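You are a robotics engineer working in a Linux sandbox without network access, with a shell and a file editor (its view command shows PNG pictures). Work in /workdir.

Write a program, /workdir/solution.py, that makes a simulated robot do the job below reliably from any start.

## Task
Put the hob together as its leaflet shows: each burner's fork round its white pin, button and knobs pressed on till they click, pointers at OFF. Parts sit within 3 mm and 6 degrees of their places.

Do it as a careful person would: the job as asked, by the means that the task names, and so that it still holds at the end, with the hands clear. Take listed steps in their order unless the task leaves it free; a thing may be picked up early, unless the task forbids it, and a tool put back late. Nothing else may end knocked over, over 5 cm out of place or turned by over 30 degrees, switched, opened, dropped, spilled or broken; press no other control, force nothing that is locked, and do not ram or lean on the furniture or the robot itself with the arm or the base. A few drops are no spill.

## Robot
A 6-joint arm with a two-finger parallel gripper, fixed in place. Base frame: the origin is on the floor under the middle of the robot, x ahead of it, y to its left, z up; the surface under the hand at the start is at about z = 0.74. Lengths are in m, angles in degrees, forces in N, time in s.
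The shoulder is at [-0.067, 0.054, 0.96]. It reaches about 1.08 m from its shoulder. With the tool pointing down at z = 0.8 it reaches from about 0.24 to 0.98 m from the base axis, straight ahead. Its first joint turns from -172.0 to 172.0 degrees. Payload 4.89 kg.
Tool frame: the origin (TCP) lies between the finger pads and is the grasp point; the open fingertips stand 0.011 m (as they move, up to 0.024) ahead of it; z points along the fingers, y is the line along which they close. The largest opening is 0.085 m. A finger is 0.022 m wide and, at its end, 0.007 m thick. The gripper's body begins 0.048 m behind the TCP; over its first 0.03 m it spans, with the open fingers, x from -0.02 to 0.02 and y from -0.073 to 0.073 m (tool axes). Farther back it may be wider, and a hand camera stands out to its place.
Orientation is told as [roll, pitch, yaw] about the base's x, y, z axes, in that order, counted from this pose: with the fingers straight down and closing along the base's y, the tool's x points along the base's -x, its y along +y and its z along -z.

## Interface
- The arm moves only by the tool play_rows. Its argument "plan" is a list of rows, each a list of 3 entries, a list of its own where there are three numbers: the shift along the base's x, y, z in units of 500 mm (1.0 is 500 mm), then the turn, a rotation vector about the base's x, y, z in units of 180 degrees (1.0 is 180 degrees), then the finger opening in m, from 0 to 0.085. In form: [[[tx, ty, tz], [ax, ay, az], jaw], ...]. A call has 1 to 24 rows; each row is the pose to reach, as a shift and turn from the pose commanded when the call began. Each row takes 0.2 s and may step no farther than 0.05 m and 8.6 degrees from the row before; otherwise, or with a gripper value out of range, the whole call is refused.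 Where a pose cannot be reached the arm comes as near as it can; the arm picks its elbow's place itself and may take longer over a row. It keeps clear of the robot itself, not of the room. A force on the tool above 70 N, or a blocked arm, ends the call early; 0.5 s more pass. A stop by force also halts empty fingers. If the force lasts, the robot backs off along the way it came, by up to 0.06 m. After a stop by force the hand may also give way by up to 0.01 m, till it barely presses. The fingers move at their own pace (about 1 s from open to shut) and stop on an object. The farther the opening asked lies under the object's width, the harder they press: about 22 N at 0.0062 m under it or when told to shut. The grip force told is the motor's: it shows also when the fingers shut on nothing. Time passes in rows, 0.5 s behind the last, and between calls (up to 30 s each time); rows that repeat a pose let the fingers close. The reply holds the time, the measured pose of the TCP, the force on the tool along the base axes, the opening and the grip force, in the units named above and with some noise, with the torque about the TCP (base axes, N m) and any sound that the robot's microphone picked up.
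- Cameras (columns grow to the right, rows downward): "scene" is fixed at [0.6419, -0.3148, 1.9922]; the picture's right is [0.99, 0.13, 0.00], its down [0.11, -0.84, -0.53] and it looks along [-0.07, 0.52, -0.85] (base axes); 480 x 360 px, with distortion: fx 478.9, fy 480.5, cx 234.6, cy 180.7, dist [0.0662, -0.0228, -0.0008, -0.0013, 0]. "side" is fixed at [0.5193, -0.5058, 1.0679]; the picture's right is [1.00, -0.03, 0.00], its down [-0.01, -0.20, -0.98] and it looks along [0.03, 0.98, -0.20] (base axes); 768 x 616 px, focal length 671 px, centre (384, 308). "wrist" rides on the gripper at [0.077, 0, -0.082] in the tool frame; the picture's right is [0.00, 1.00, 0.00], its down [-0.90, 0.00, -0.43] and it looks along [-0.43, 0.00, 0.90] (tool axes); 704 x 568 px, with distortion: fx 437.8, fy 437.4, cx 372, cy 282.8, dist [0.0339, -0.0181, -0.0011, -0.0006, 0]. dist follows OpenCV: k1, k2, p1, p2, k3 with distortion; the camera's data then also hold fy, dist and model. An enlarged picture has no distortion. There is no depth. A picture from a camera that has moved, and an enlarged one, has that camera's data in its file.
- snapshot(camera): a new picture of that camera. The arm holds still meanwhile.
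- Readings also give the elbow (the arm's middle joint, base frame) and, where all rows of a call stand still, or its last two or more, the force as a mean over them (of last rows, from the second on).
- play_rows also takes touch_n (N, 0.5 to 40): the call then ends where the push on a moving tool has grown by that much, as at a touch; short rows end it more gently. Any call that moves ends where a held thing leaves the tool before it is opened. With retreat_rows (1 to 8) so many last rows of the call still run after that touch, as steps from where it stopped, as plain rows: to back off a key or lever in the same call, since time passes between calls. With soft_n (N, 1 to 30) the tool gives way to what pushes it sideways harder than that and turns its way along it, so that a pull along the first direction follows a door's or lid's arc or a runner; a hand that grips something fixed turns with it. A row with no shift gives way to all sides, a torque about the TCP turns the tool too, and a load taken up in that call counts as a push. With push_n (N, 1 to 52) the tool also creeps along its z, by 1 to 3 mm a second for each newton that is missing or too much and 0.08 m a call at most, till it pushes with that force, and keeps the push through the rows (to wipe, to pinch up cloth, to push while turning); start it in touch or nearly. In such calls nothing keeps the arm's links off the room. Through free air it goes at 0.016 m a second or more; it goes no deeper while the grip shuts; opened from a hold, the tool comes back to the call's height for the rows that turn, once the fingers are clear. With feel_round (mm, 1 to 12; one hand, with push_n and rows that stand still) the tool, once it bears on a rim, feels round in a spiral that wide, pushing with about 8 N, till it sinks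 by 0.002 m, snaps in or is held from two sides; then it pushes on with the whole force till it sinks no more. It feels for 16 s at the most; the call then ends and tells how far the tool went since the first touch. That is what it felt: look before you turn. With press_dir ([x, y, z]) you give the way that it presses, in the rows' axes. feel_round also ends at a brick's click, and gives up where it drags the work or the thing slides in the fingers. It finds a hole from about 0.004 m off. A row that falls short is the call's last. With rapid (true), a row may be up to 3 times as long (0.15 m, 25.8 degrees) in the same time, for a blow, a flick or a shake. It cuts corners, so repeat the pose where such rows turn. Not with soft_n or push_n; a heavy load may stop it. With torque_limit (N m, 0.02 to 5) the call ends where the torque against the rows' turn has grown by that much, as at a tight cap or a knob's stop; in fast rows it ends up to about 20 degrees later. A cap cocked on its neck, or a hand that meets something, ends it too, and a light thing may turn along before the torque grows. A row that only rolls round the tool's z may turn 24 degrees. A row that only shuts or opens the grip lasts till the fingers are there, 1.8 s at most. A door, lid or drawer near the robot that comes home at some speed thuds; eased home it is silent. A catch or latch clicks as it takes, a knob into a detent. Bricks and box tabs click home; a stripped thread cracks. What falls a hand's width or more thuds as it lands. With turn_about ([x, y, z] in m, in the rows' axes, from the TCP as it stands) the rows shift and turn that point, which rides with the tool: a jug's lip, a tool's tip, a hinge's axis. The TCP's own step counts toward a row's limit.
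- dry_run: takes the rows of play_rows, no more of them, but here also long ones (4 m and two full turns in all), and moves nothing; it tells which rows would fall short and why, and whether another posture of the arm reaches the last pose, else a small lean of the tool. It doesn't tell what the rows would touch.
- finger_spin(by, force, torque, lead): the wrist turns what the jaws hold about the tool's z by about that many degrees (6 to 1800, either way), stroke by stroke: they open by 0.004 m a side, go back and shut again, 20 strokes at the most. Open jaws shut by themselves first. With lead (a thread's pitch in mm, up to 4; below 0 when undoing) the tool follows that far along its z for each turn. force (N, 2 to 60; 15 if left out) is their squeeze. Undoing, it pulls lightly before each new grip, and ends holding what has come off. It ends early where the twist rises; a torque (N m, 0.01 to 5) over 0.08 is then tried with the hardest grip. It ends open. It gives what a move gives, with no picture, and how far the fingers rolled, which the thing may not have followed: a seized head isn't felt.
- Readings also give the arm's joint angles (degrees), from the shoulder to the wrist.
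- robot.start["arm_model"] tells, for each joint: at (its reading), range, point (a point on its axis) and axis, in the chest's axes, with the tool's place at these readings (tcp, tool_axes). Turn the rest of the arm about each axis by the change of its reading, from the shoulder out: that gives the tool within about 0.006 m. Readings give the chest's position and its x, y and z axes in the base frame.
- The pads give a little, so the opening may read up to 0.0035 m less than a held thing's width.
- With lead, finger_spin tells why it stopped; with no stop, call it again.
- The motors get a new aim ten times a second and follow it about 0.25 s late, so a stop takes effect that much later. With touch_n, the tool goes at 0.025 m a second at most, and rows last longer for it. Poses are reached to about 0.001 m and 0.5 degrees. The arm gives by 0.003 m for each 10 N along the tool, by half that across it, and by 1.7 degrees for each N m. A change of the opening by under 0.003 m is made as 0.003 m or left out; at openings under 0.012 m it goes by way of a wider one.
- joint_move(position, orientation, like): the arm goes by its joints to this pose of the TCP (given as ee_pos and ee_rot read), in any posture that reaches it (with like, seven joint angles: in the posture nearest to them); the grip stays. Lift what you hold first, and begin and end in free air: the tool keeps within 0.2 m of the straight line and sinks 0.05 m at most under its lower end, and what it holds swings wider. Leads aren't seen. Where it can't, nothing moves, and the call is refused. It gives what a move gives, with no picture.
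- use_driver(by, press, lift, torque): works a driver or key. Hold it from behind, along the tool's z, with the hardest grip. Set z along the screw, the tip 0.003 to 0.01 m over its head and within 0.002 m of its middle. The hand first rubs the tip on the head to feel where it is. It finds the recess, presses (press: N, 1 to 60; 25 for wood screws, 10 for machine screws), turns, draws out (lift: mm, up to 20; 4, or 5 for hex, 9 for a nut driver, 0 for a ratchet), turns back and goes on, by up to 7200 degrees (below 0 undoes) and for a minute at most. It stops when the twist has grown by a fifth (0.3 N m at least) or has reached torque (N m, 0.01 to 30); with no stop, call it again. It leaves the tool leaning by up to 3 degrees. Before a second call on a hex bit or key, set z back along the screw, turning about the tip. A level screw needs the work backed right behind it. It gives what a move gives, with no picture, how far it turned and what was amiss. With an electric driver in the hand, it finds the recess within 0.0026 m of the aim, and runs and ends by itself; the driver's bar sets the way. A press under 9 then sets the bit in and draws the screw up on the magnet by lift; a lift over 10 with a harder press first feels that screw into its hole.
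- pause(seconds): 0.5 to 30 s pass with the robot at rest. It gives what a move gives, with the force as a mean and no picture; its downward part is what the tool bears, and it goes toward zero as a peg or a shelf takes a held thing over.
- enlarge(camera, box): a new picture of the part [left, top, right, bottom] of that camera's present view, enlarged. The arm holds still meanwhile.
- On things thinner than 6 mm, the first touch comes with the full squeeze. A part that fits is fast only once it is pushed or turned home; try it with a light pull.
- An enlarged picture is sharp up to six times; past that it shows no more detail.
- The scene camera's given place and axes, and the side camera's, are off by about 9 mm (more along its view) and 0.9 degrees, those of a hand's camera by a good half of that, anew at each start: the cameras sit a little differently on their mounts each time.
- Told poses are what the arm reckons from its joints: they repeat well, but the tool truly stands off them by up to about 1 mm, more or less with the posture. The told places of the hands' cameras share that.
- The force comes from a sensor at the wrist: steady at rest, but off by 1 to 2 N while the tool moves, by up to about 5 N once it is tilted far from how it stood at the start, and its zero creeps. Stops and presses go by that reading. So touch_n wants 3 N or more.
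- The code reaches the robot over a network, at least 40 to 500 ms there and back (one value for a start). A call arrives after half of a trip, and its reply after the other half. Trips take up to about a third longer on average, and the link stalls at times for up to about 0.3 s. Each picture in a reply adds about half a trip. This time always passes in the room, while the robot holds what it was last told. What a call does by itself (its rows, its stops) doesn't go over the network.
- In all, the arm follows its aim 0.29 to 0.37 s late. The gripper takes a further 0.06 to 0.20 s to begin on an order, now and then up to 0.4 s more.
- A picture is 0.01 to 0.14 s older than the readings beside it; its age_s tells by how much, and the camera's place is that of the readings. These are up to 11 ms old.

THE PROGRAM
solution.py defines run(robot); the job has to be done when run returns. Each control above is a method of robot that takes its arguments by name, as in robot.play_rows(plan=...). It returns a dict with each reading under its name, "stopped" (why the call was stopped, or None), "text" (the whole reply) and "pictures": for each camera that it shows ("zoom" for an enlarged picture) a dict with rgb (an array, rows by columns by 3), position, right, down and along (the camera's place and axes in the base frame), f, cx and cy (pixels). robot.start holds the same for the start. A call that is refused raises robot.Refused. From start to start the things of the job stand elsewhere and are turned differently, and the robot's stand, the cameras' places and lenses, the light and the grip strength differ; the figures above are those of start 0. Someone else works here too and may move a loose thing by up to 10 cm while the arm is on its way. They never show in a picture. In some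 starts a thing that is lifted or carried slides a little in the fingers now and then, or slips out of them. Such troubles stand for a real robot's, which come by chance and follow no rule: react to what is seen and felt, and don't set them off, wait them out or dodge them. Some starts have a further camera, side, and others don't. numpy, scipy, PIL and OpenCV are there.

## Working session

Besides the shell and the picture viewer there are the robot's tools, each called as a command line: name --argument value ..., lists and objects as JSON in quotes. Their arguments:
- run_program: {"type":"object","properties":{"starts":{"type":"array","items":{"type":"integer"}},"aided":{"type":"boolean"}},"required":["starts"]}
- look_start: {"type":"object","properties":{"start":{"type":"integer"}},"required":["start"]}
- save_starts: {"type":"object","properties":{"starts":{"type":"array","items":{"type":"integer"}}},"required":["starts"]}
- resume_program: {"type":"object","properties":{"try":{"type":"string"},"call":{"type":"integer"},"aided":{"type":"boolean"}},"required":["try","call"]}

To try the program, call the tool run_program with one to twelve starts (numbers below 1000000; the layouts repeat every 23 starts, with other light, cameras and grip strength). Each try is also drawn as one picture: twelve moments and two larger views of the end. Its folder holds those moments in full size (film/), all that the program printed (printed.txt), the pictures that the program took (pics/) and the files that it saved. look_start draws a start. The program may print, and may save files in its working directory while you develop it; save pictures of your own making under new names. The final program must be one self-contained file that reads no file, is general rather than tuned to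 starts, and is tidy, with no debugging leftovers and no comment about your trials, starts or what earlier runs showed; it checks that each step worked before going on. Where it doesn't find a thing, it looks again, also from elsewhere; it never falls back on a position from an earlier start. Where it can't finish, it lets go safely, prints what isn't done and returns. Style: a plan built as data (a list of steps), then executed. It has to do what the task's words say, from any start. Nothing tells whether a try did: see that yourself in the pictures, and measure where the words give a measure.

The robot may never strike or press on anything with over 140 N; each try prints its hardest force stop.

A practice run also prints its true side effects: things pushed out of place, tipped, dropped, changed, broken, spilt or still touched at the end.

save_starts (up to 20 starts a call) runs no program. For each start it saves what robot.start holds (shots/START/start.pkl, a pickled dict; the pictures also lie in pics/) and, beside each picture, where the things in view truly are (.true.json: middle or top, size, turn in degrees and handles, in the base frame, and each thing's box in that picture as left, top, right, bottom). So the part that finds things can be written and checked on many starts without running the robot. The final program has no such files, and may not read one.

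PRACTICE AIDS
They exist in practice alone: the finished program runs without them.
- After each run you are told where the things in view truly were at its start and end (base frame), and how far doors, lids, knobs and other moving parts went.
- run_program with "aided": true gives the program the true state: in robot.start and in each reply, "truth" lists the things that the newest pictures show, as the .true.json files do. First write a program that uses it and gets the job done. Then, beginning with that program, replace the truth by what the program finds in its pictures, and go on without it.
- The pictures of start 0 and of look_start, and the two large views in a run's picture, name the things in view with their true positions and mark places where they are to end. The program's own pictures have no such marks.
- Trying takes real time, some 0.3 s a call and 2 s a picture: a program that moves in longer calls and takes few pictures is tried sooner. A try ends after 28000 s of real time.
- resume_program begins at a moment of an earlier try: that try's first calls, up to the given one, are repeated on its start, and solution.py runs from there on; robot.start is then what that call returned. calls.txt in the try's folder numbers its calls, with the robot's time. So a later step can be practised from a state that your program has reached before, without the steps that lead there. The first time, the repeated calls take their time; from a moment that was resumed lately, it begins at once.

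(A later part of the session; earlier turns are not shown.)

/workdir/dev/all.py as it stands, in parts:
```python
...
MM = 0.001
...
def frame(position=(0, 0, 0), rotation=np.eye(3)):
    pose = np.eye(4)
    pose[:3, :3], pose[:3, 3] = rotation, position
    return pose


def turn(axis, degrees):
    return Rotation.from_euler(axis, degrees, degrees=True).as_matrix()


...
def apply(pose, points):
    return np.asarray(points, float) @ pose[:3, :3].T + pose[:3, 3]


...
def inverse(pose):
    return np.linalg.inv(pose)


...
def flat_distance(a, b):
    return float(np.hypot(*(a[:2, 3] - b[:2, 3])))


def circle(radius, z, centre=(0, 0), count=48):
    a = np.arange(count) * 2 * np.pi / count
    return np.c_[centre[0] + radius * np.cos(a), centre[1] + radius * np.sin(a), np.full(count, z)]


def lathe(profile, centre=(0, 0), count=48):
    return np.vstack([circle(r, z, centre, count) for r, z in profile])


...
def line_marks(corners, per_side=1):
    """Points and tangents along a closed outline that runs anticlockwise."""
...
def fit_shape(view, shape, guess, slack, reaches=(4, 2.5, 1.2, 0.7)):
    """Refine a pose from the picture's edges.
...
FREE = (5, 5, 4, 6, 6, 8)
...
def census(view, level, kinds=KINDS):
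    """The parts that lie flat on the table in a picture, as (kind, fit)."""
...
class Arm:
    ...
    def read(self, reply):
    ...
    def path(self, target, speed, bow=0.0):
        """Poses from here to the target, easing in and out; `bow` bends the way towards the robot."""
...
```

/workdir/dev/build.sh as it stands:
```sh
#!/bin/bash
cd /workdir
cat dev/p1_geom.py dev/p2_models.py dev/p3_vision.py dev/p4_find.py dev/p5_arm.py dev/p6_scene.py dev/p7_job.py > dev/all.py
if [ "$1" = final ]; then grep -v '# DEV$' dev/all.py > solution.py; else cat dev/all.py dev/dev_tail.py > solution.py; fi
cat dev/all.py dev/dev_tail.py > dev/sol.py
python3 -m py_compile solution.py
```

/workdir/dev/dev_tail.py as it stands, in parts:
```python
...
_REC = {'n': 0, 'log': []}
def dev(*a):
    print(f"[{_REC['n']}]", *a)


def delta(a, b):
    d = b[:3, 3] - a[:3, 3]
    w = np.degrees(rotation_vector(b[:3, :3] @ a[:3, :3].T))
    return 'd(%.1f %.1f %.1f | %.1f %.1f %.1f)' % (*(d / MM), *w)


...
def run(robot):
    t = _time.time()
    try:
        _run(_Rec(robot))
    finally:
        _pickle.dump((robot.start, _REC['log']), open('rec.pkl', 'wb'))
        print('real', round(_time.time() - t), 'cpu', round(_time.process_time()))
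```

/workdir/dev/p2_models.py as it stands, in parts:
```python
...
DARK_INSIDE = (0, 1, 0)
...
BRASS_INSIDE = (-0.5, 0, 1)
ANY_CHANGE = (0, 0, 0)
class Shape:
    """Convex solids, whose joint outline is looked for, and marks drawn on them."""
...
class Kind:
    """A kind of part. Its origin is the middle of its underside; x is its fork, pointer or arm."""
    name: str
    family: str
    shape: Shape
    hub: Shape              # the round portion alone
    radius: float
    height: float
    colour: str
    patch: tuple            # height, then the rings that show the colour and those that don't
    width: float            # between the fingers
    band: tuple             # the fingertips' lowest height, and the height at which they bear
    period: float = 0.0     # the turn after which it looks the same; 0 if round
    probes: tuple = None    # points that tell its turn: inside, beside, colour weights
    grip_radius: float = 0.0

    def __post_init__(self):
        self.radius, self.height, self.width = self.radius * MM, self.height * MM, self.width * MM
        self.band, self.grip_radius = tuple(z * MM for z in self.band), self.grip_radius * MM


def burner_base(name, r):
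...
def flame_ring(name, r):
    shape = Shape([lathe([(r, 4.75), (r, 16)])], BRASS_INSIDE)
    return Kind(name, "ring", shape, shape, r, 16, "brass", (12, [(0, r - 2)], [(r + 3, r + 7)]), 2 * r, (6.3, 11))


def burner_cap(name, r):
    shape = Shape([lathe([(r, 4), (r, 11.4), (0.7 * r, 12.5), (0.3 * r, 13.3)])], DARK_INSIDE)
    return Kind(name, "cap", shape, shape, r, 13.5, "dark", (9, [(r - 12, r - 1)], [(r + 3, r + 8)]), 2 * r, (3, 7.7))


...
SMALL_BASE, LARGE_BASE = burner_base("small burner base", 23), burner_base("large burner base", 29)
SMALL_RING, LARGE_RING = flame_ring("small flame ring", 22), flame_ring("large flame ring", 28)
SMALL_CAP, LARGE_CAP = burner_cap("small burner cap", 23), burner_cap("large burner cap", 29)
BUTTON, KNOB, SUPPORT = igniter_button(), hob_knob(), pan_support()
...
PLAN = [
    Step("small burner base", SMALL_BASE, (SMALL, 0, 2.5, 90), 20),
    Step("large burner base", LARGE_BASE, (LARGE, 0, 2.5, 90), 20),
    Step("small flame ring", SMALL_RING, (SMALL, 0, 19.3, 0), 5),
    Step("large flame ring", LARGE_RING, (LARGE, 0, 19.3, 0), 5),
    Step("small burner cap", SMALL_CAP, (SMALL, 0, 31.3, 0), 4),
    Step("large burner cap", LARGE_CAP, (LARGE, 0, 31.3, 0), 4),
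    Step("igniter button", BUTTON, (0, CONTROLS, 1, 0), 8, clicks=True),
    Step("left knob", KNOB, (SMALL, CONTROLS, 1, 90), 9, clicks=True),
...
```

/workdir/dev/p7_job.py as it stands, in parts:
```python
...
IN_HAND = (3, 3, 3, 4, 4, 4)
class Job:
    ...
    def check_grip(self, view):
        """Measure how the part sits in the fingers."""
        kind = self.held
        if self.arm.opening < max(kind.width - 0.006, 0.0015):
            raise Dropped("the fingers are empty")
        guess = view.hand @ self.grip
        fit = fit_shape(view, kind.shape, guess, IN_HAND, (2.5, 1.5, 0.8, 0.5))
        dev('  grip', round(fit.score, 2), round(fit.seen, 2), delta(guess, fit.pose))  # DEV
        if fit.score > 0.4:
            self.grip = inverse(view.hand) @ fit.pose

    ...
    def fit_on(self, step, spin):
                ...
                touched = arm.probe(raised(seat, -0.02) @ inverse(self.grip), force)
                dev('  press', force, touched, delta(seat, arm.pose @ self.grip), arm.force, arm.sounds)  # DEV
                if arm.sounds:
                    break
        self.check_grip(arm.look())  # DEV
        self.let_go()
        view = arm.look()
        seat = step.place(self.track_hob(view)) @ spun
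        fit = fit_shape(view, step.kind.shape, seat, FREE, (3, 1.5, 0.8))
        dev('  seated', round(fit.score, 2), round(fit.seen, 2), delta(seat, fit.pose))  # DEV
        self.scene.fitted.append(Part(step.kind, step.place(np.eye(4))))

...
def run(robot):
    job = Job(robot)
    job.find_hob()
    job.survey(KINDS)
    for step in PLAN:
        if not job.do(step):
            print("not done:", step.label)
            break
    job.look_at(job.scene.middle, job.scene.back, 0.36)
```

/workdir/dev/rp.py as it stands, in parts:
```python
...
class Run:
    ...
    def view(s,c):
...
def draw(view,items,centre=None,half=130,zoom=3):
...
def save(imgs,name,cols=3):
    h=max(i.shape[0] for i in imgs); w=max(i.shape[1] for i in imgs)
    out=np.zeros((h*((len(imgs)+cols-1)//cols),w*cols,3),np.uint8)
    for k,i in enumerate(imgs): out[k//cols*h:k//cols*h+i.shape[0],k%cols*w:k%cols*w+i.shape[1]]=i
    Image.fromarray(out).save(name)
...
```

View /tmp/b.png

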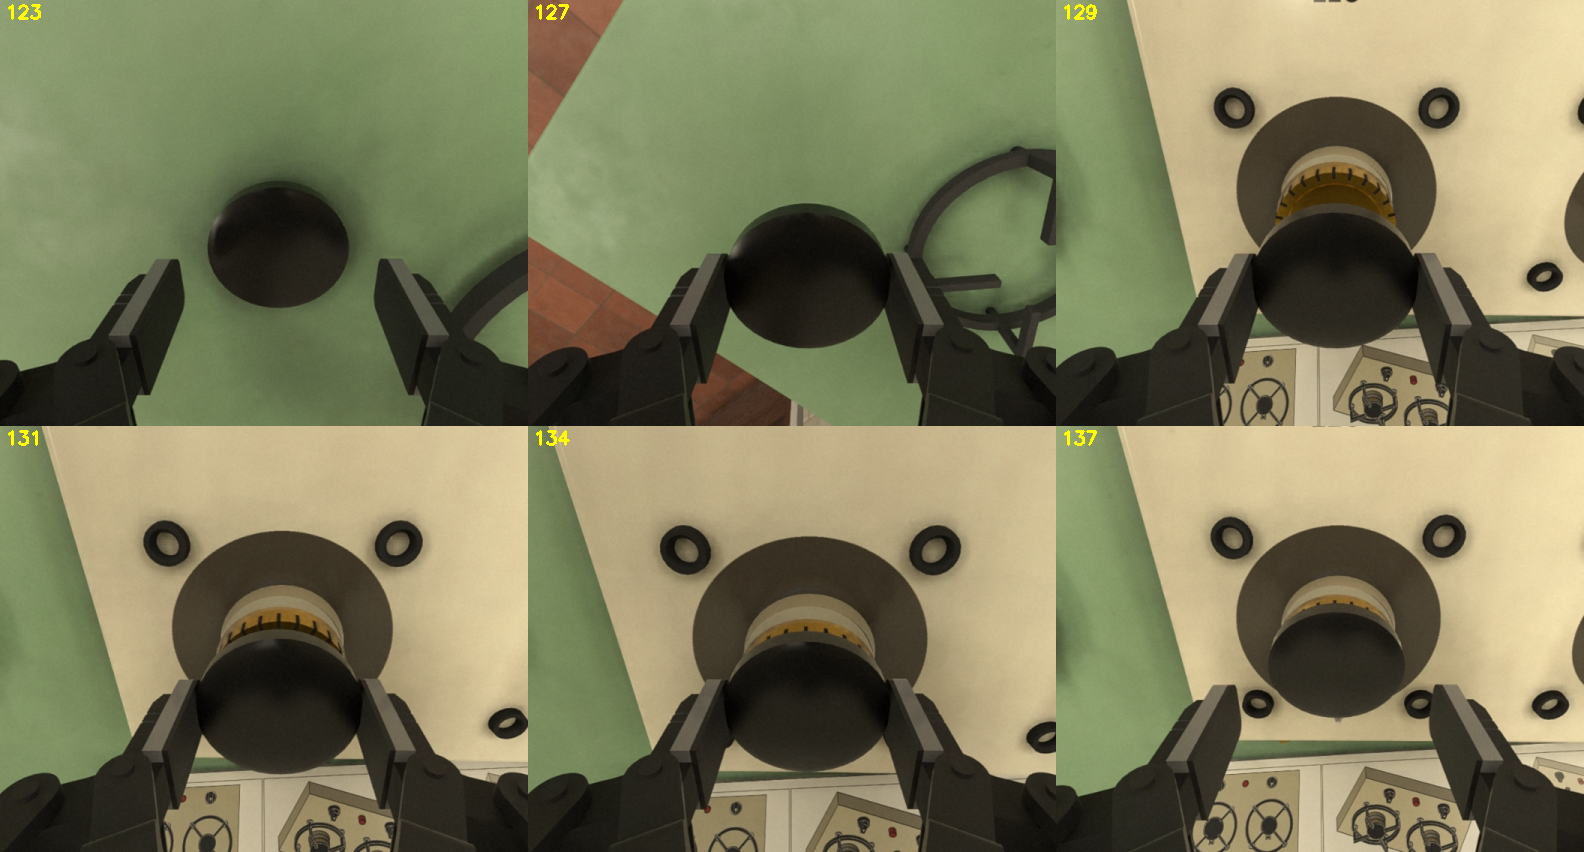

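View /tmp/a.png

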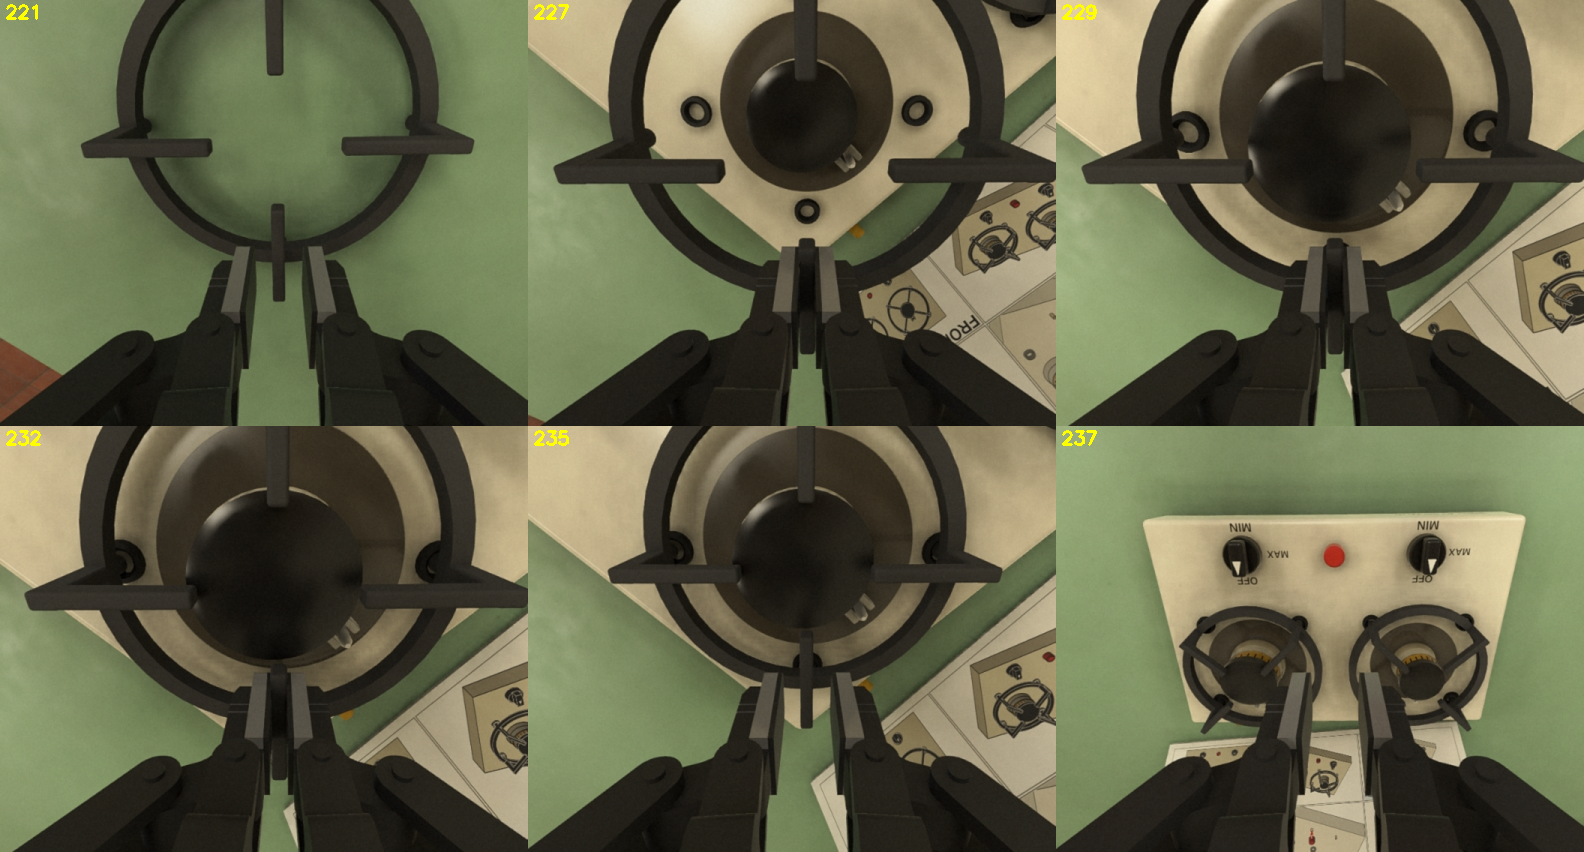

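```bash
cd /workdir; cat > /tmp/t.py <<'EOF'
import sys; sys.path.insert(0,'/workdir/dev')
from rp import *
r=Run(9); ims=[]
for kind,c0,cs in ((LARGE_CAP,123,(127,129,131)),(LARGE_RING,86,(90,94,97))):
    v=r.view(c0); found=[f for k,f in census(v,r.hob[2,3]-.055,[kind])]
    pose=found[0].pose
    r.arm.read(r.log[c0+1][2]); grip=inverse(r.arm.pose)@pose
    for c in cs:
        v=r.view(c); g=v.hand@grip
        f=fit_shape(v,kind.shape,g,IN_HAND,(2.5,1.5,.8,.5))
        print(c,f.score,delta(g,f.pose))
        ims.append(draw(v,[(kind.shape,g),(kind.shape,f.pose)],apply(g,(0,0,.01)),half=130,zoom=2))
save(ims,'/tmp/a.png')
EOF
python3 /tmp/t.py
```

```text
127 1.0 d(0.2 0.3 0.4 | 0.2 0.1 -0.1)
129 0.8404255319148937 d(2.3 2.3 -1.3 | -1.9 2.6 -0.4)
131 0.6813186813186813 d(-2.0 -1.4 1.7 | 2.1 -1.9 0.3)
90 1.0 d(-0.1 0.1 0.2 | 0.1 0.1 -0.8)
94 0.9130434782608695 d(-0.1 0.0 0.1 | -0.4 0.6 -0.5)
97 0.9555555555555556 d(-2.0 -1.7 2.2 | -0.1 0.6 0.3)
```

View /tmp/a.png

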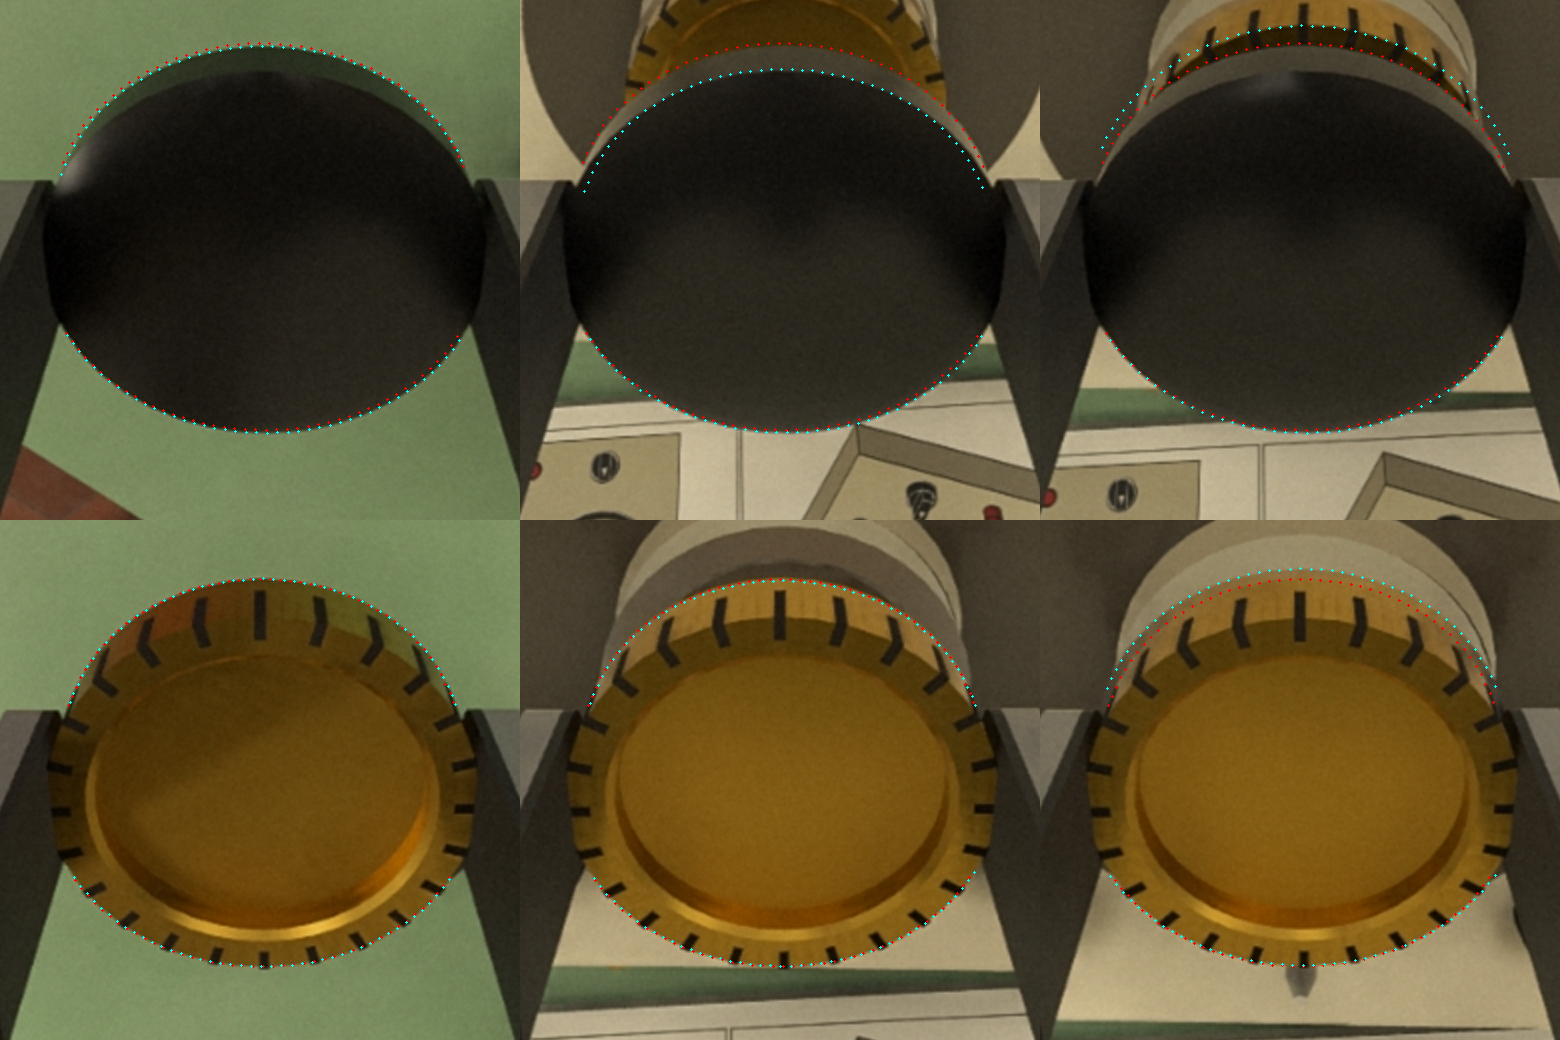

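```bash
cd /workdir; cat > /tmp/t.py <<'EOF'
import sys; sys.path.insert(0,'/workdir/dev')
from rp import *
r=Run(9); ims=[]
def ringshape(r): return Shape([lathe([(r, 4.75), (r, 16)])], BRASS_INSIDE,[(line_marks(circle(r,16,count=64)),ANY_CHANGE),(line_marks(circle(r-5.5,16,count=64)),ANY_CHANGE)])
def capshape(r): return Shape([lathe([(r, 4), (r, 11.4)])], ANY_CHANGE,[(line_marks(circle(r,11.4,count=64)),DARK_INSIDE)])
for kind,sh,c0,cs in ((LARGE_CAP,capshape(29),123,(131,)),(SMALL_RING,ringshape(22),67,(75,)),(LARGE_RING,ringshape(28),86,(94,)),(LARGE_BASE,LARGE_BASE.shape,49,(57,)),(KNOB,KNOB.shape,160,(168,)),(BUTTON,BUTTON.shape,141,(149,))):
    v=r.view(c0); found=[f for k,f in census(v,r.hob[2,3]-.055,[kind])]
    pose=min(found,key=lambda f:flat_distance(f.pose,v.hand)).pose
    r.arm.read(r.log[c0+1][2]); grip=inverse(r.arm.pose)@pose
    for c in cs:
        v=r.view(c); g=v.hand@grip
        f=fit_shape(v,sh,g,IN_HAND,(2.5,1.5,.8,.5))
        print(c,f.score,delta(g,f.pose))
        ims.append(draw(v,[(sh,g),(sh,f.pose)],apply(g,(0,0,.01)),half=130,zoom=2))
save(ims,'/tmp/a.png')
EOF
python3 /tmp/t.py
```

```text
131 0.920863309352518 d(-0.1 0.3 0.4 | 0.1 0.2 0.0)
75 0.7443181818181818 d(0.1 0.3 -0.3 | 0.1 0.0 1.4)
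94 0.7093596059113301 d(0.4 0.4 -0.5 | 0.4 -0.3 0.0)
57 0.9339622641509434 d(-0.1 0.8 -0.2 | 0.4 -0.2 0.1)
168 0.9846153846153847 d(0.3 0.3 -0.2 | -0.1 0.5 0.1)
149 1.0 d(0.2 0.2 -0.4 | 0.3 0.3 -0.2)
```

View /tmp/a.png

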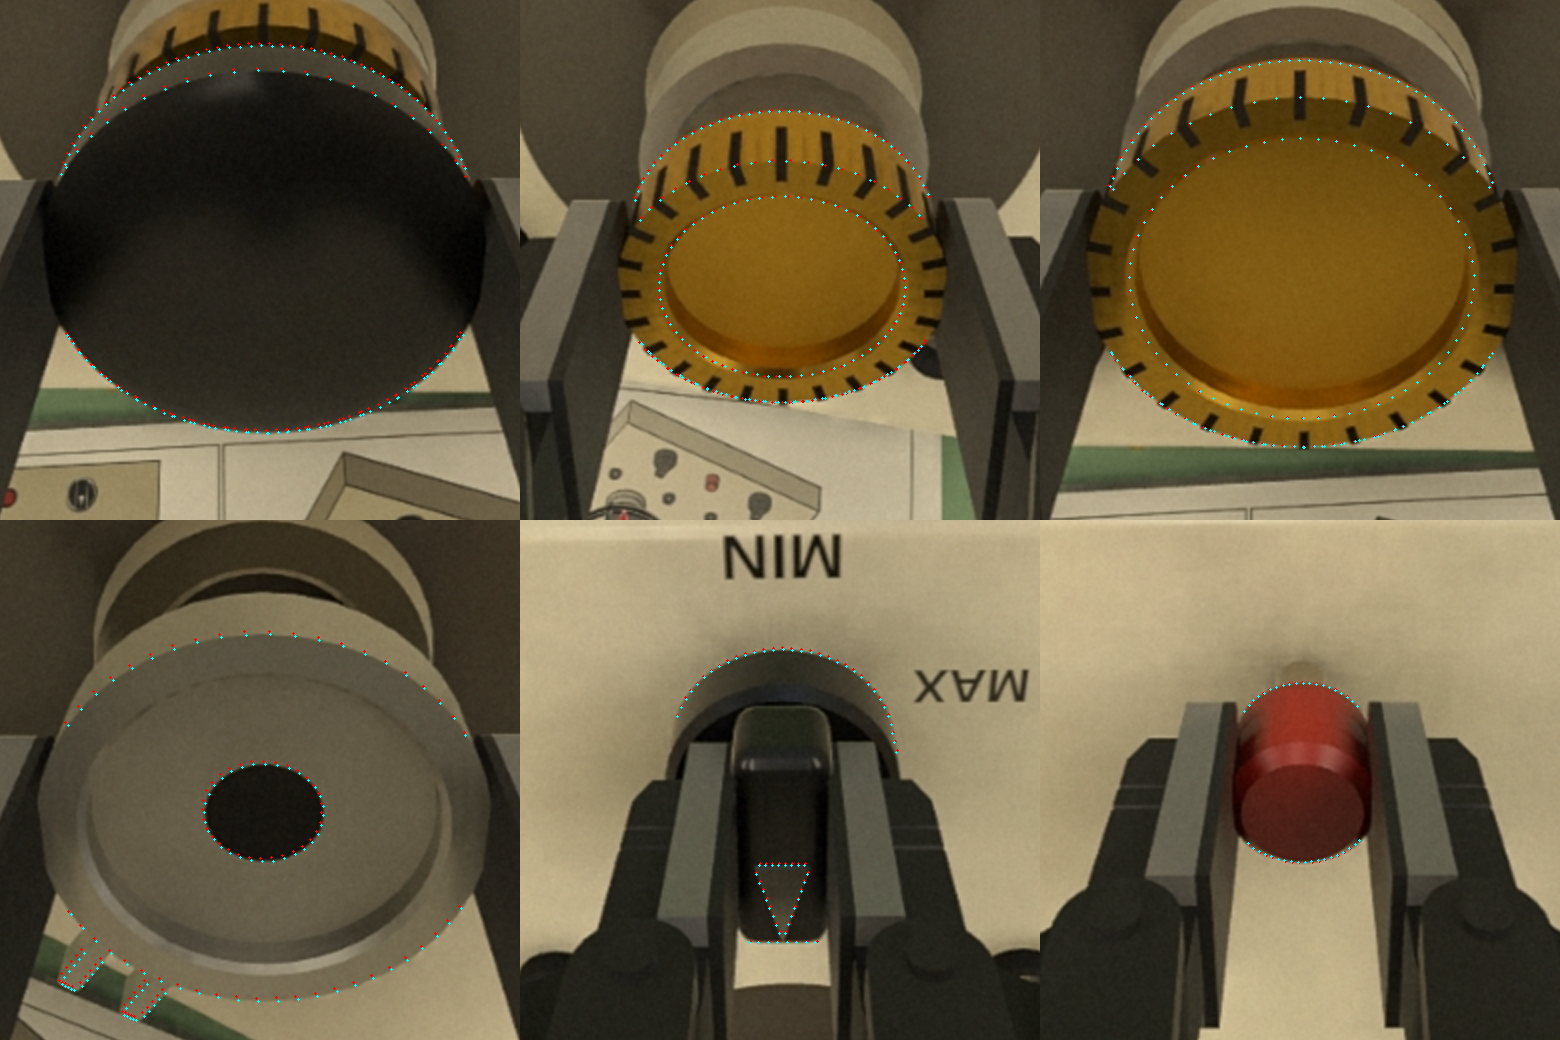

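```bash
cd /workdir; python3 - <<'EOF'
import re
def sub(f,a,b):
    s=open(f).read(); assert a in s,(f,a); open(f,'w').write(s.replace(a,b))
f='dev/p2_models.py'
sub(f,"    grip_radius: float = 0.0\n","    grip_radius: float = 0.0\n    near: Shape = None      # with the details that show only from close by\n")
sub(f,"self.grip_radius * MM\n","self.grip_radius * MM\n        self.near = self.near or self.shape\n")
sub(f,'''    shape = Shape([lathe([(r, 4.75), (r, 16)])], BRASS_INSIDE)
    return Kind(name, "ring", shape, shape, r, 16, "brass", (12, [(0, r - 2)], [(r + 3, r + 7)]), 2 * r, (6.3, 11))''',
'''    body = [lathe([(r, 4.75), (r, 16)])]
    shape = Shape(body, BRASS_INSIDE)
    near = Shape(body, BRASS_INSIDE, [(line_marks(circle(a, 16)), ANY_CHANGE) for a in (r, r - 5.25)])
    return Kind(name, "ring", shape, shape, r, 16, "brass", (12, [(0, r - 2)], [(r + 3, r + 7)]), 2 * r, (6.3, 11),
                near=near)''')
sub(f,'''    shape = Shape([lathe([(r, 4), (r, 11.4), (0.7 * r, 12.5), (0.3 * r, 13.3)])], DARK_INSIDE)
    return Kind(name, "cap", shape, shape, r, 13.5, "dark", (9, [(r - 12, r - 1)], [(r + 3, r + 8)]), 2 * r, (3, 7.7))''',
'''    body = [lathe([(r, 4), (r, 11.4), (0.7 * r, 12.5), (0.3 * r, 13.3)])]
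    shape = Shape(body, DARK_INSIDE)
    near = Shape(body, ANY_CHANGE, [(line_marks(circle(r, 11.4, count=96)), DARK_INSIDE)], spacing=2.5)
    return Kind(name, "cap", shape, shape, r, 13.5, "dark", (9, [(r - 12, r - 1)], [(r + 3, r + 8)]), 2 * r, (3, 7.7),
                near=near)''')
sub(f,"0, 2.5, 90)","0, 0, 90)"); sub(f,"19.3, 0)","17, 0)"); sub(f,"31.3, 0)","28.4, 0)"); sub(f,"CONTROLS, 1, ","CONTROLS, 0, ")
sub(f,"90), 20)","90), 22)")
f='dev/p7_job.py'
sub(f,'''        fit = fit_shape(view, kind.shape, guess, IN_HAND, (2.5, 1.5, 0.8, 0.5))
        dev('  grip', round(fit.score, 2), round(fit.seen, 2), delta(guess, fit.pose))  # DEV
''','''        fit = fit_shape(view, kind.near, guess, (0.5, 0.5, 0.3, 0.5, 0.5, 1), (0.8, 0.5))
        dev('  grip', round(fit.score, 2), round(fit.seen, 2), delta(guess, fit.pose), self.arm.opening)  # DEV
        if fit.score < 0.7:
            fits = [fit_shape(view, kind.near, view.hand @ frame((x * MM, 0, z * MM), turn("y", a)) @ self.grip,
                              IN_HAND, (2.5, 1.5, 0.8, 0.5)) for x in (-4, 0, 4) for z in (0, 4) for a in (-8, 0, 8)]
            best = max(fits, key=lambda f: f.score)
            dev('  SLID', round(best.score, 2), round(best.seen, 2), 'tool', delta(self.grip, inverse(view.hand) @ best.pose))  # DEV
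            if best.score > fit.score + 0.1:
                fit = best
''')
sub(f,"fit = fit_shape(view, step.kind.shape, seat, FREE, (3, 1.5, 0.8))","fit = fit_shape(view, step.kind.near, seat, FREE, (3, 1.5, 0.8))")
sub(f,"    job = Job(robot)\n","    job = Job(robot)\n    _REC['job'] = job  # DEV\n")
sub('dev/dev_tail.py',"(robot.start, _REC['log'])","(robot.start, _REC['log'], (_REC['job'].arm.mount, _REC['job'].arm.offsets, _REC['job'].scene.hob))")
EOF
dev/build.sh
```

```text
(no output)
```

run_program --starts '[0,1,2,4,5,6,7,8,9,10,11,12]'

```text
start 0: the program ran to its end; ended at 428 s after 268 calls; force stops 0; side effects: none; picture: runs/010_start0/film.png
truly, at the start (base frame, m): tabletop hob middle [0.599, 0.531, 0.783], turned -138.0 degrees; small burner base middle [0.6, 0.257, 0.751], turned 79.0 degrees; small flame ring middle [0.236, 0.802, 0.748], turned -166.0 degrees; small burner cap middle [0.333, 0.567, 0.747], turned -163.0 degrees; pan support middle [0.379, 0.901, 0.766], turned -51.0 degrees; large burner base middle [0.139, 0.661, 0.751], turned -157.0 degrees; large flame ring middle [0.819, 0.152, 0.748], turned -64.0 degrees; large burner cap middle [0.715, 0.285, 0.747], turned 25.0 degrees; pan support middle [0.853, 0.384, 0.766], turned -117.0 degrees; hob knob middle [0.37, 0.434, 0.753], turned -163.0 degrees; hob knob middle [0.449, 0.341, 0.753], turned 85.0 degrees; igniter button middle [0.423, 0.398, 0.748], turned -47.0 degrees
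truly, at the end (base frame, m): tabletop hob middle [0.599, 0.531, 0.783], turned -138.0 degrees; small burner base middle [0.686, 0.566, 0.806], turned -138.0 degrees; small flame ring middle [0.681, 0.571, 0.82], turned 83.0 degrees; small burner cap middle [0.68, 0.571, 0.83], turned 151.0 degrees; pan support middle [0.55, 0.454, 0.821], turned -138.0 degrees; large burner base middle [0.554, 0.448, 0.806], turned -138.0 degrees; large flame ring middle [0.55, 0.454, 0.82], turned -62.0 degrees; large burner cap middle [0.549, 0.454, 0.83], turned 8.0 degrees; pan support middle [0.681, 0.57, 0.821], turned -138.0 degrees; hob knob middle [0.599, 0.662, 0.809], turned -138.0 degrees; hob knob middle [0.468, 0.545, 0.809], turned -138.0 degrees; igniter button middle [0.533, 0.604, 0.804], turned -43.0 degrees; hob leaflet middle [0.78, 0.78, 0.873], turned -45.0 degrees
.0 -0.0 -0.0)
[221]   grip 0.87 0.58 d(0.1 -0.1 0.1 | -0.2 -0.1 0.0) 0.0127
[221]   hob 1.0 0.15 d(0.3 -0.3 -0.0 | 0.0 -0.0 -0.0)
[223]   touch True d(-0.2 0.3 3.7 | 0.2 0.2 0.1) [-0.3 -0.1  0. ]
[224]   press 10 True d(-0.2 0.0 1.2 | -0.3 -0.4 0.1) [0.1 0.2 1.1] 
[225]     ! 357.4 snap stopped in row 5: the force on the tool changed by as much as was asked; the commanded pose now lies on the row's line, as far along as the tool got [0.4678, 0.5452, 0.8333] 0.0127
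[225]   press 20 True d(-0.1 0.7 0.2 | -0.1 -0.4 -0.3) [-0.8  1.1 -0.7] snap
[226]   grip 0.83 0.58 d(0.0 -0.1 0.1 | -0.2 -0.0 -0.0) 0.0127
[229]   hob 1.0 0.19 d(0.3 -0.4 -0.0 | 0.0 -0.0 0.0)
[229]   seated 0.88 1.0 d(0.1 -0.1 -0.2 | -0.4 -0.1 0.1)
[229] pan support of the small burner
[229]  grasp [853.3  384.47 740.14] yaw 18 tilt 0 cost 0.08
[231]   seen d(-0.3 -0.2 -0.0 | 0.1 0.0 0.1)
[233]   close 0.87 0.79 d(0.4 -0.1 0.4 | -0.0 -0.0 0.1)
[235]   width 5.5 [-0.3  -0.31  0.45]
[237]   grip 0.78 0.51 d(0.9 0.1 -0.1 | -0.1 -0.3 0.1) 0.0055
[239]   grip 0.13 0.52 d(-0.4 0.2 -0.0 | 0.2 -0.1 -0.0) 0.0055
[239]   SLID 0.67 0.53 tool d(2.9 0.1 2.3 | -0.2 3.5 0.0)
[239]   hob 0.94 0.45 d(0.2 -0.2 0.3 | 0.0 -0.0 0.0)
[241]   grip 0.71 0.53 d(0.1 -0.0 -0.2 | 0.2 -0.2 0.2) 0.0055
[241]   hob 1.0 0.41 d(-0.1 0.1 -0.0 | 0.0 0.0 0.0)
[243]   touch True d(1.3 -0.6 0.0 | 0.0 -0.7 0.0) [-0.3 -0.6 -1.6]
[244]   grip 0.71 0.52 d(0.1 -0.0 0.0 | -0.0 -0.0 -0.1) 0.0055
[247]   hob 0.8 0.53 d(0.1 -0.1 0.1 | 0.0 -0.0 -0.0)
[247]   seated 0.71 0.76 d(0.9 -0.5 -0.4 | -0.1 -0.3 -0.2)
[247] pan support of the large burner
[247]  grasp [379.63 901.43 739.93] yaw 84 tilt 10 cost 0.87
[250]   seen d(-0.1 -0.5 0.2 | -0.0 0.0 0.1)
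[252]   close 0.87 0.88 d(-0.0 0.1 0.3 | 0.1 0.0 0.0)
[254]   width 5.5 [ 0.23 -0.12  0.26]
[256]   grip 0.8 0.59 d(-0.3 0.2 -0.0 | 0.1 -0.2 0.1) 0.0055
[258]   grip 0.59 0.58 d(-0.5 0.1 -0.2 | 0.1 0.3 0.1) 0.0055
[258]   SLID 0.64 0.6 tool d(0.8 0.0 0.6 | -0.1 0.9 -0.1)
[258]   hob 0.95 0.37 d(0.1 0.1 0.0 | 0.0 -0.0 0.0)
[260]   grip 0.62 0.6 d(-0.2 -0.0 -0.3 | -0.0 0.5 -0.1) 0.0055
[260]   SLID 0.67 0.6 tool d(0.4 -0.0 0.5 | 0.3 0.8 0.3)
[260]   hob 0.93 0.34 d(0.1 0.3 -0.2 | 0.0 0.0 0.0)
[262]   touch True d(0.9 0.4 0.6 | 0.2 -0.5 0.3) [ 0.3 -0.7 -1.8]
[263]   grip 0.63 0.6 d(-0.1 -0.2 -0.2 | -0.2 0.2 -0.0) 0.0055
[263]   SLID 0.67 0.59 tool d(0.1 -0.1 0.2 | 0.4 0.2 0.2)
[266]   hob 0.71 0.53 d(-0.0 0.0 0.2 | 0.0 0.0 0.0)
[266]   seated 0.68 0.88 d(0.4 0.6 -0.5 | -0.1 0.0 -0.0)
real 255 cpu 31

start 1: the program ran to its end; ended at 403 s after 235 calls; force stops 0; side effects: none; picture: runs/010_start1/film.png
truly, at the start (base frame, m): tabletop hob middle [0.556, 0.706, 0.783], turned -54.0 degrees; small burner base middle [0.693, 0.327, 0.751], turned -99.0 degrees; small flame ring middle [0.109, 0.927, 0.748], turned -158.0 degrees; small burner cap middle [0.293, 0.815, 0.747], turned -40.0 degrees; pan support middle [0.259, 0.958, 0.766], turned 37.0 degrees; large burner base middle [0.237, 0.715, 0.751], turned 44.0 degrees; large flame ring middle [0.806, 0.261, 0.748], turned -144.0 degrees; large burner cap middle [0.644, 0.442, 0.747], turned -45.0 degrees; pan support middle [0.839, 0.461, 0.766], turned -74.0 degrees; hob knob middle [0.307, 0.668, 0.753], turned -14.0 degrees; hob knob middle [0.541, 0.382, 0.753], turned -90.0 degrees; igniter button middle [0.437, 0.504, 0.748], turned -77.0 degrees
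truly, at the end (base frame, m): tabletop hob middle [0.556, 0.706, 0.783], turned -54.0 degrees; small burner base middle [0.53, 0.796, 0.806], turned -54.0 degrees; small flame ring middle [0.525, 0.791, 0.82], turned 165.0 degrees; small burner cap middle [0.525, 0.791, 0.83], turned -18.0 degrees; pan support middle [0.525, 0.791, 0.821], turned 36.0 degrees; large burner base middle [0.634, 0.653, 0.806], turned -54.0 degrees; large flame ring middle [0.629, 0.649, 0.82], turned -113.0 degrees; large burner cap middle [0.628, 0.649, 0.83], turned -39.0 degrees; pan support middle [0.628, 0.649, 0.821], turned -54.0 degrees; hob knob middle [0.425, 0.72, 0.809], turned -54.0 degrees; hob knob middle [0.528, 0.577, 0.809], turned -54.0 degrees; igniter button middle [0.477, 0.648, 0.803], turned -66.0 degrees; hob leaflet middle [0.776, 0.897, 0.873], turned -51.0 degrees
6)
[180]   close 0.93 0.93 d(-0.0 0.2 -0.0 | 0.0 0.2 0.3)
[182]   width 12.7 [0.07 0.48 0.02]
[184]   grip 0.97 0.57 d(0.3 0.3 0.0 | 0.0 0.3 -0.0) 0.0127
[186]   grip 0.98 0.53 d(-0.1 0.1 -0.1 | 0.1 0.2 -0.1) 0.0127
[186]   hob 1.0 0.19 d(0.2 -0.1 0.2 | 0.0 0.0 -0.0)
[188]   grip 0.98 0.54 d(0.0 0.0 -0.1 | -0.0 0.1 0.1) 0.0127
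[188]   hob 1.0 0.1 d(0.1 -0.1 0.0 | 0.0 0.0 -0.0)
[190]   touch True d(-0.7 -0.1 1.4 | 0.1 0.2 0.0) [0.  0.  0.9]
[191]   press 10 True d(-0.7 -0.2 1.4 | -0.1 0.2 0.0) [0.2 0.5 0.2] 
[192]     ! 333.4 snap stopped in row 5: the force on the tool changed by as much as was asked; the commanded pose now lies on the row's line, as far along as the tool got [0.528, 0.5769, 0.8328] 0.0127
[192]   press 20 True d(-0.3 -0.1 -0.1 | -0.0 0.1 0.0) [0.6 1.3 0.5] snap
[193]   grip 0.96 0.58 d(-0.1 -0.0 0.1 | -0.2 0.3 0.0) 0.0127
[196]   hob 1.0 0.14 d(0.0 -0.1 0.1 | 0.0 0.0 -0.0)
[196]   seated 0.93 1.0 d(-0.4 -0.4 0.2 | -0.5 0.7 0.1)
[196] pan support of the small burner
[196]  grasp [258.13 957.74 740.38] yaw 82 tilt 10 cost 1.03
[198]   seen d(0.6 -0.1 -0.2 | -0.0 -0.1 -0.1)
[200]   close 0.84 0.86 d(0.0 0.3 -0.0 | 0.0 0.0 -0.0)
[202]   width 5.6 [-0.43  1.07  0.05]
[204]   grip 0.86 0.57 d(-0.5 0.3 0.1 | 0.1 0.3 0.2) 0.0056
[206]   grip 0.76 0.57 d(0.0 0.0 -0.0 | 0.0 -0.0 -0.0) 0.0056
[206]   hob 1.0 0.38 d(0.4 -0.2 0.1 | 0.0 0.0 0.0)
[208]   grip 0.74 0.57 d(-0.0 0.0 -0.0 | 0.0 0.0 0.0) 0.0056
[208]   hob 1.0 0.35 d(0.4 0.0 0.3 | 0.0 0.0 0.0)
[210]   touch True d(-0.0 0.2 0.1 | 0.3 -0.3 0.1) [-0.5  0.5 -1.8]
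[211]   grip 0.77 0.57 d(-0.3 -0.1 -0.0 | -0.1 0.3 -0.0) 0.0056
[214]   hob 0.8 0.48 d(0.2 -0.0 -0.1 | -0.0 0.0 0.1)
[214]   seated 0.76 0.8 d(0.1 -0.3 0.0 | 0.1 0.1 0.0)
[214] pan support of the large burner
[214]  grasp [838.44 461.84 739.88] yaw 61 tilt 0 cost 0.25
[217]   seen d(0.2 -0.2 0.4 | 0.1 0.1 0.1)
[219]   close 0.82 0.76 d(0.2 -0.1 0.1 | 0.1 -0.0 -0.0)
[221]   width 5.6 [-0.45  0.11  0.75]
[223]   grip 0.91 0.49 d(-0.3 0.3 -0.1 | 0.1 0.0 0.1) 0.0056
[225]   grip 0.72 0.49 d(-0.0 0.1 0.0 | 0.1 0.0 0.0) 0.0056
[225]   hob 1.0 0.37 d(-0.1 -0.3 0.2 | 0.0 0.0 0.1)
[227]   grip 0.8 0.49 d(-0.0 0.1 -0.0 | 0.2 -0.0 -0.0) 0.0056
[227]   hob 1.0 0.27 d(0.0 -0.2 0.1 | -0.0 -0.0 -0.0)
[229]   touch True d(-0.6 0.3 -0.3 | 0.2 -0.0 0.1) [-1.   0.1 -2.6]
[230]   grip 0.79 0.49 d(-0.1 0.2 0.1 | 0.1 0.2 -0.0) 0.0056
[233]   hob 0.68 0.46 d(0.2 -0.2 0.2 | -0.0 0.0 -0.0)
[233]   seated 0.73 0.75 d(-0.4 0.3 -0.3 | 0.1 0.1 0.3)
real 233 cpu 24

start 2: the program ran to its end; ended at 380 s after 250 calls; force stops 0; side effects: none; picture: runs/010_start2/film.png
truly, at the start (base frame, m): tabletop hob middle [0.418, 0.713, 0.783], turned -41.0 degrees; small burner base middle [0.581, 0.483, 0.751], turned -17.0 degrees; small flame ring middle [0.102, 0.81, 0.748], turned -98.0 degrees; small burner cap middle [0.004, 0.868, 0.747], turned -128.0 degrees; pan support middle [0.189, 0.939, 0.766], turned -61.0 degrees; large burner base middle [0.14, 0.702, 0.751], turned 149.0 degrees; large flame ring middle [0.694, 0.534, 0.748], turned -97.0 degrees; large burner cap middle [0.709, 0.192, 0.747], turned -22.0 degrees; pan support middle [0.768, 0.365, 0.766], turned 131.0 degrees; hob knob middle [0.216, 0.647, 0.753], turned -175.0 degrees; hob knob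 middle [0.387, 0.475, 0.753], turned 90.0 degrees; igniter button middle [0.392, 0.384, 0.748], turned 20.0 degrees
truly, at the end (base frame, m): tabletop hob middle [0.418, 0.713, 0.783], turned -41.0 degrees; small burner base middle [0.373, 0.795, 0.806], turned -41.0 degrees; small flame ring middle [0.369, 0.79, 0.82], turned -109.0 degrees; small burner cap middle [0.369, 0.79, 0.83], turned -155.0 degrees; pan support middle [0.368, 0.79, 0.821], turned -41.0 degrees; large burner base middle [0.505, 0.679, 0.806], turned -41.0 degrees; large flame ring middle [0.501, 0.673, 0.82], turned -77.0 degrees; large burner cap middle [0.501, 0.674, 0.83], turned 28.0 degrees; pan support middle [0.501, 0.674, 0.821], turned 138.0 degrees; hob knob middle [0.287, 0.698, 0.809], turned -41.0 degrees; hob knob middle [0.419, 0.582, 0.809], turned -41.0 degrees; igniter button middle [0.353, 0.64, 0.804], turned 39.0 degrees; hob leaflet middle [0.681, 0.847, 0.873], turned -50.0 degrees
.5]
[194]   press 10 True d(-0.2 -0.2 2.0 | -0.1 0.1 0.0) [0.3 0.4 1.2] 
[195]     ! 299.1 snap stopped in row 5: the force on the tool changed by as much as was asked; the commanded pose now lies on the row's line, as far along as the tool got [0.4198, 0.5807, 0.8329] 0.0127
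[195]   press 20 True d(0.2 -0.2 0.5 | -0.1 0.1 0.0) [-1.6  1.1  0.7] snap
[196]   grip 0.97 0.55 d(-0.1 -0.1 0.0 | -0.2 0.2 0.1) 0.0127
[199]   hob 1.0 0.13 d(-0.1 0.1 -0.0 | -0.0 -0.0 0.0)
[199]   seated 0.94 1.0 d(-0.4 -0.6 0.5 | -1.0 0.5 -0.2)
[199] pan support of the small burner
[199]  grasp [189.49 938.16 741.63] yaw 74 tilt 5 cost 0.59
[201]   seen d(-0.2 0.1 0.3 | 0.0 -0.0 0.0)
[203]   close 0.85 0.8 d(0.5 0.1 0.3 | 0.0 -0.1 -0.1)
[205]   width 5.5 [0.54 0.17 0.14]
[206]     ! 315.1 thud stopped in row 9: the held thing left the tool; the commanded pose is now the measured one [0.1769, 0.8988, 0.9228] 0.0
pan support of the small burner: the part left the fingers
[211] pan support of the small burner
[211]  grasp [189.36 927.78 742.04] yaw 77 tilt 5 cost 0.46
[213]   seen d(0.2 -0.5 -0.0 | -0.1 -0.1 -0.1)
[215]   close 0.87 0.8 d(0.3 0.1 -0.2 | -0.1 -0.1 -0.0)
[217]   width 5.5 [ 0.48 -0.13  0.03]
[219]   grip 0.87 0.51 d(0.3 -0.2 0.6 | -0.1 -0.1 -0.1) 0.0055
[221]   grip 0.75 0.51 d(0.1 -0.0 0.1 | 0.0 -0.1 0.0) 0.0055
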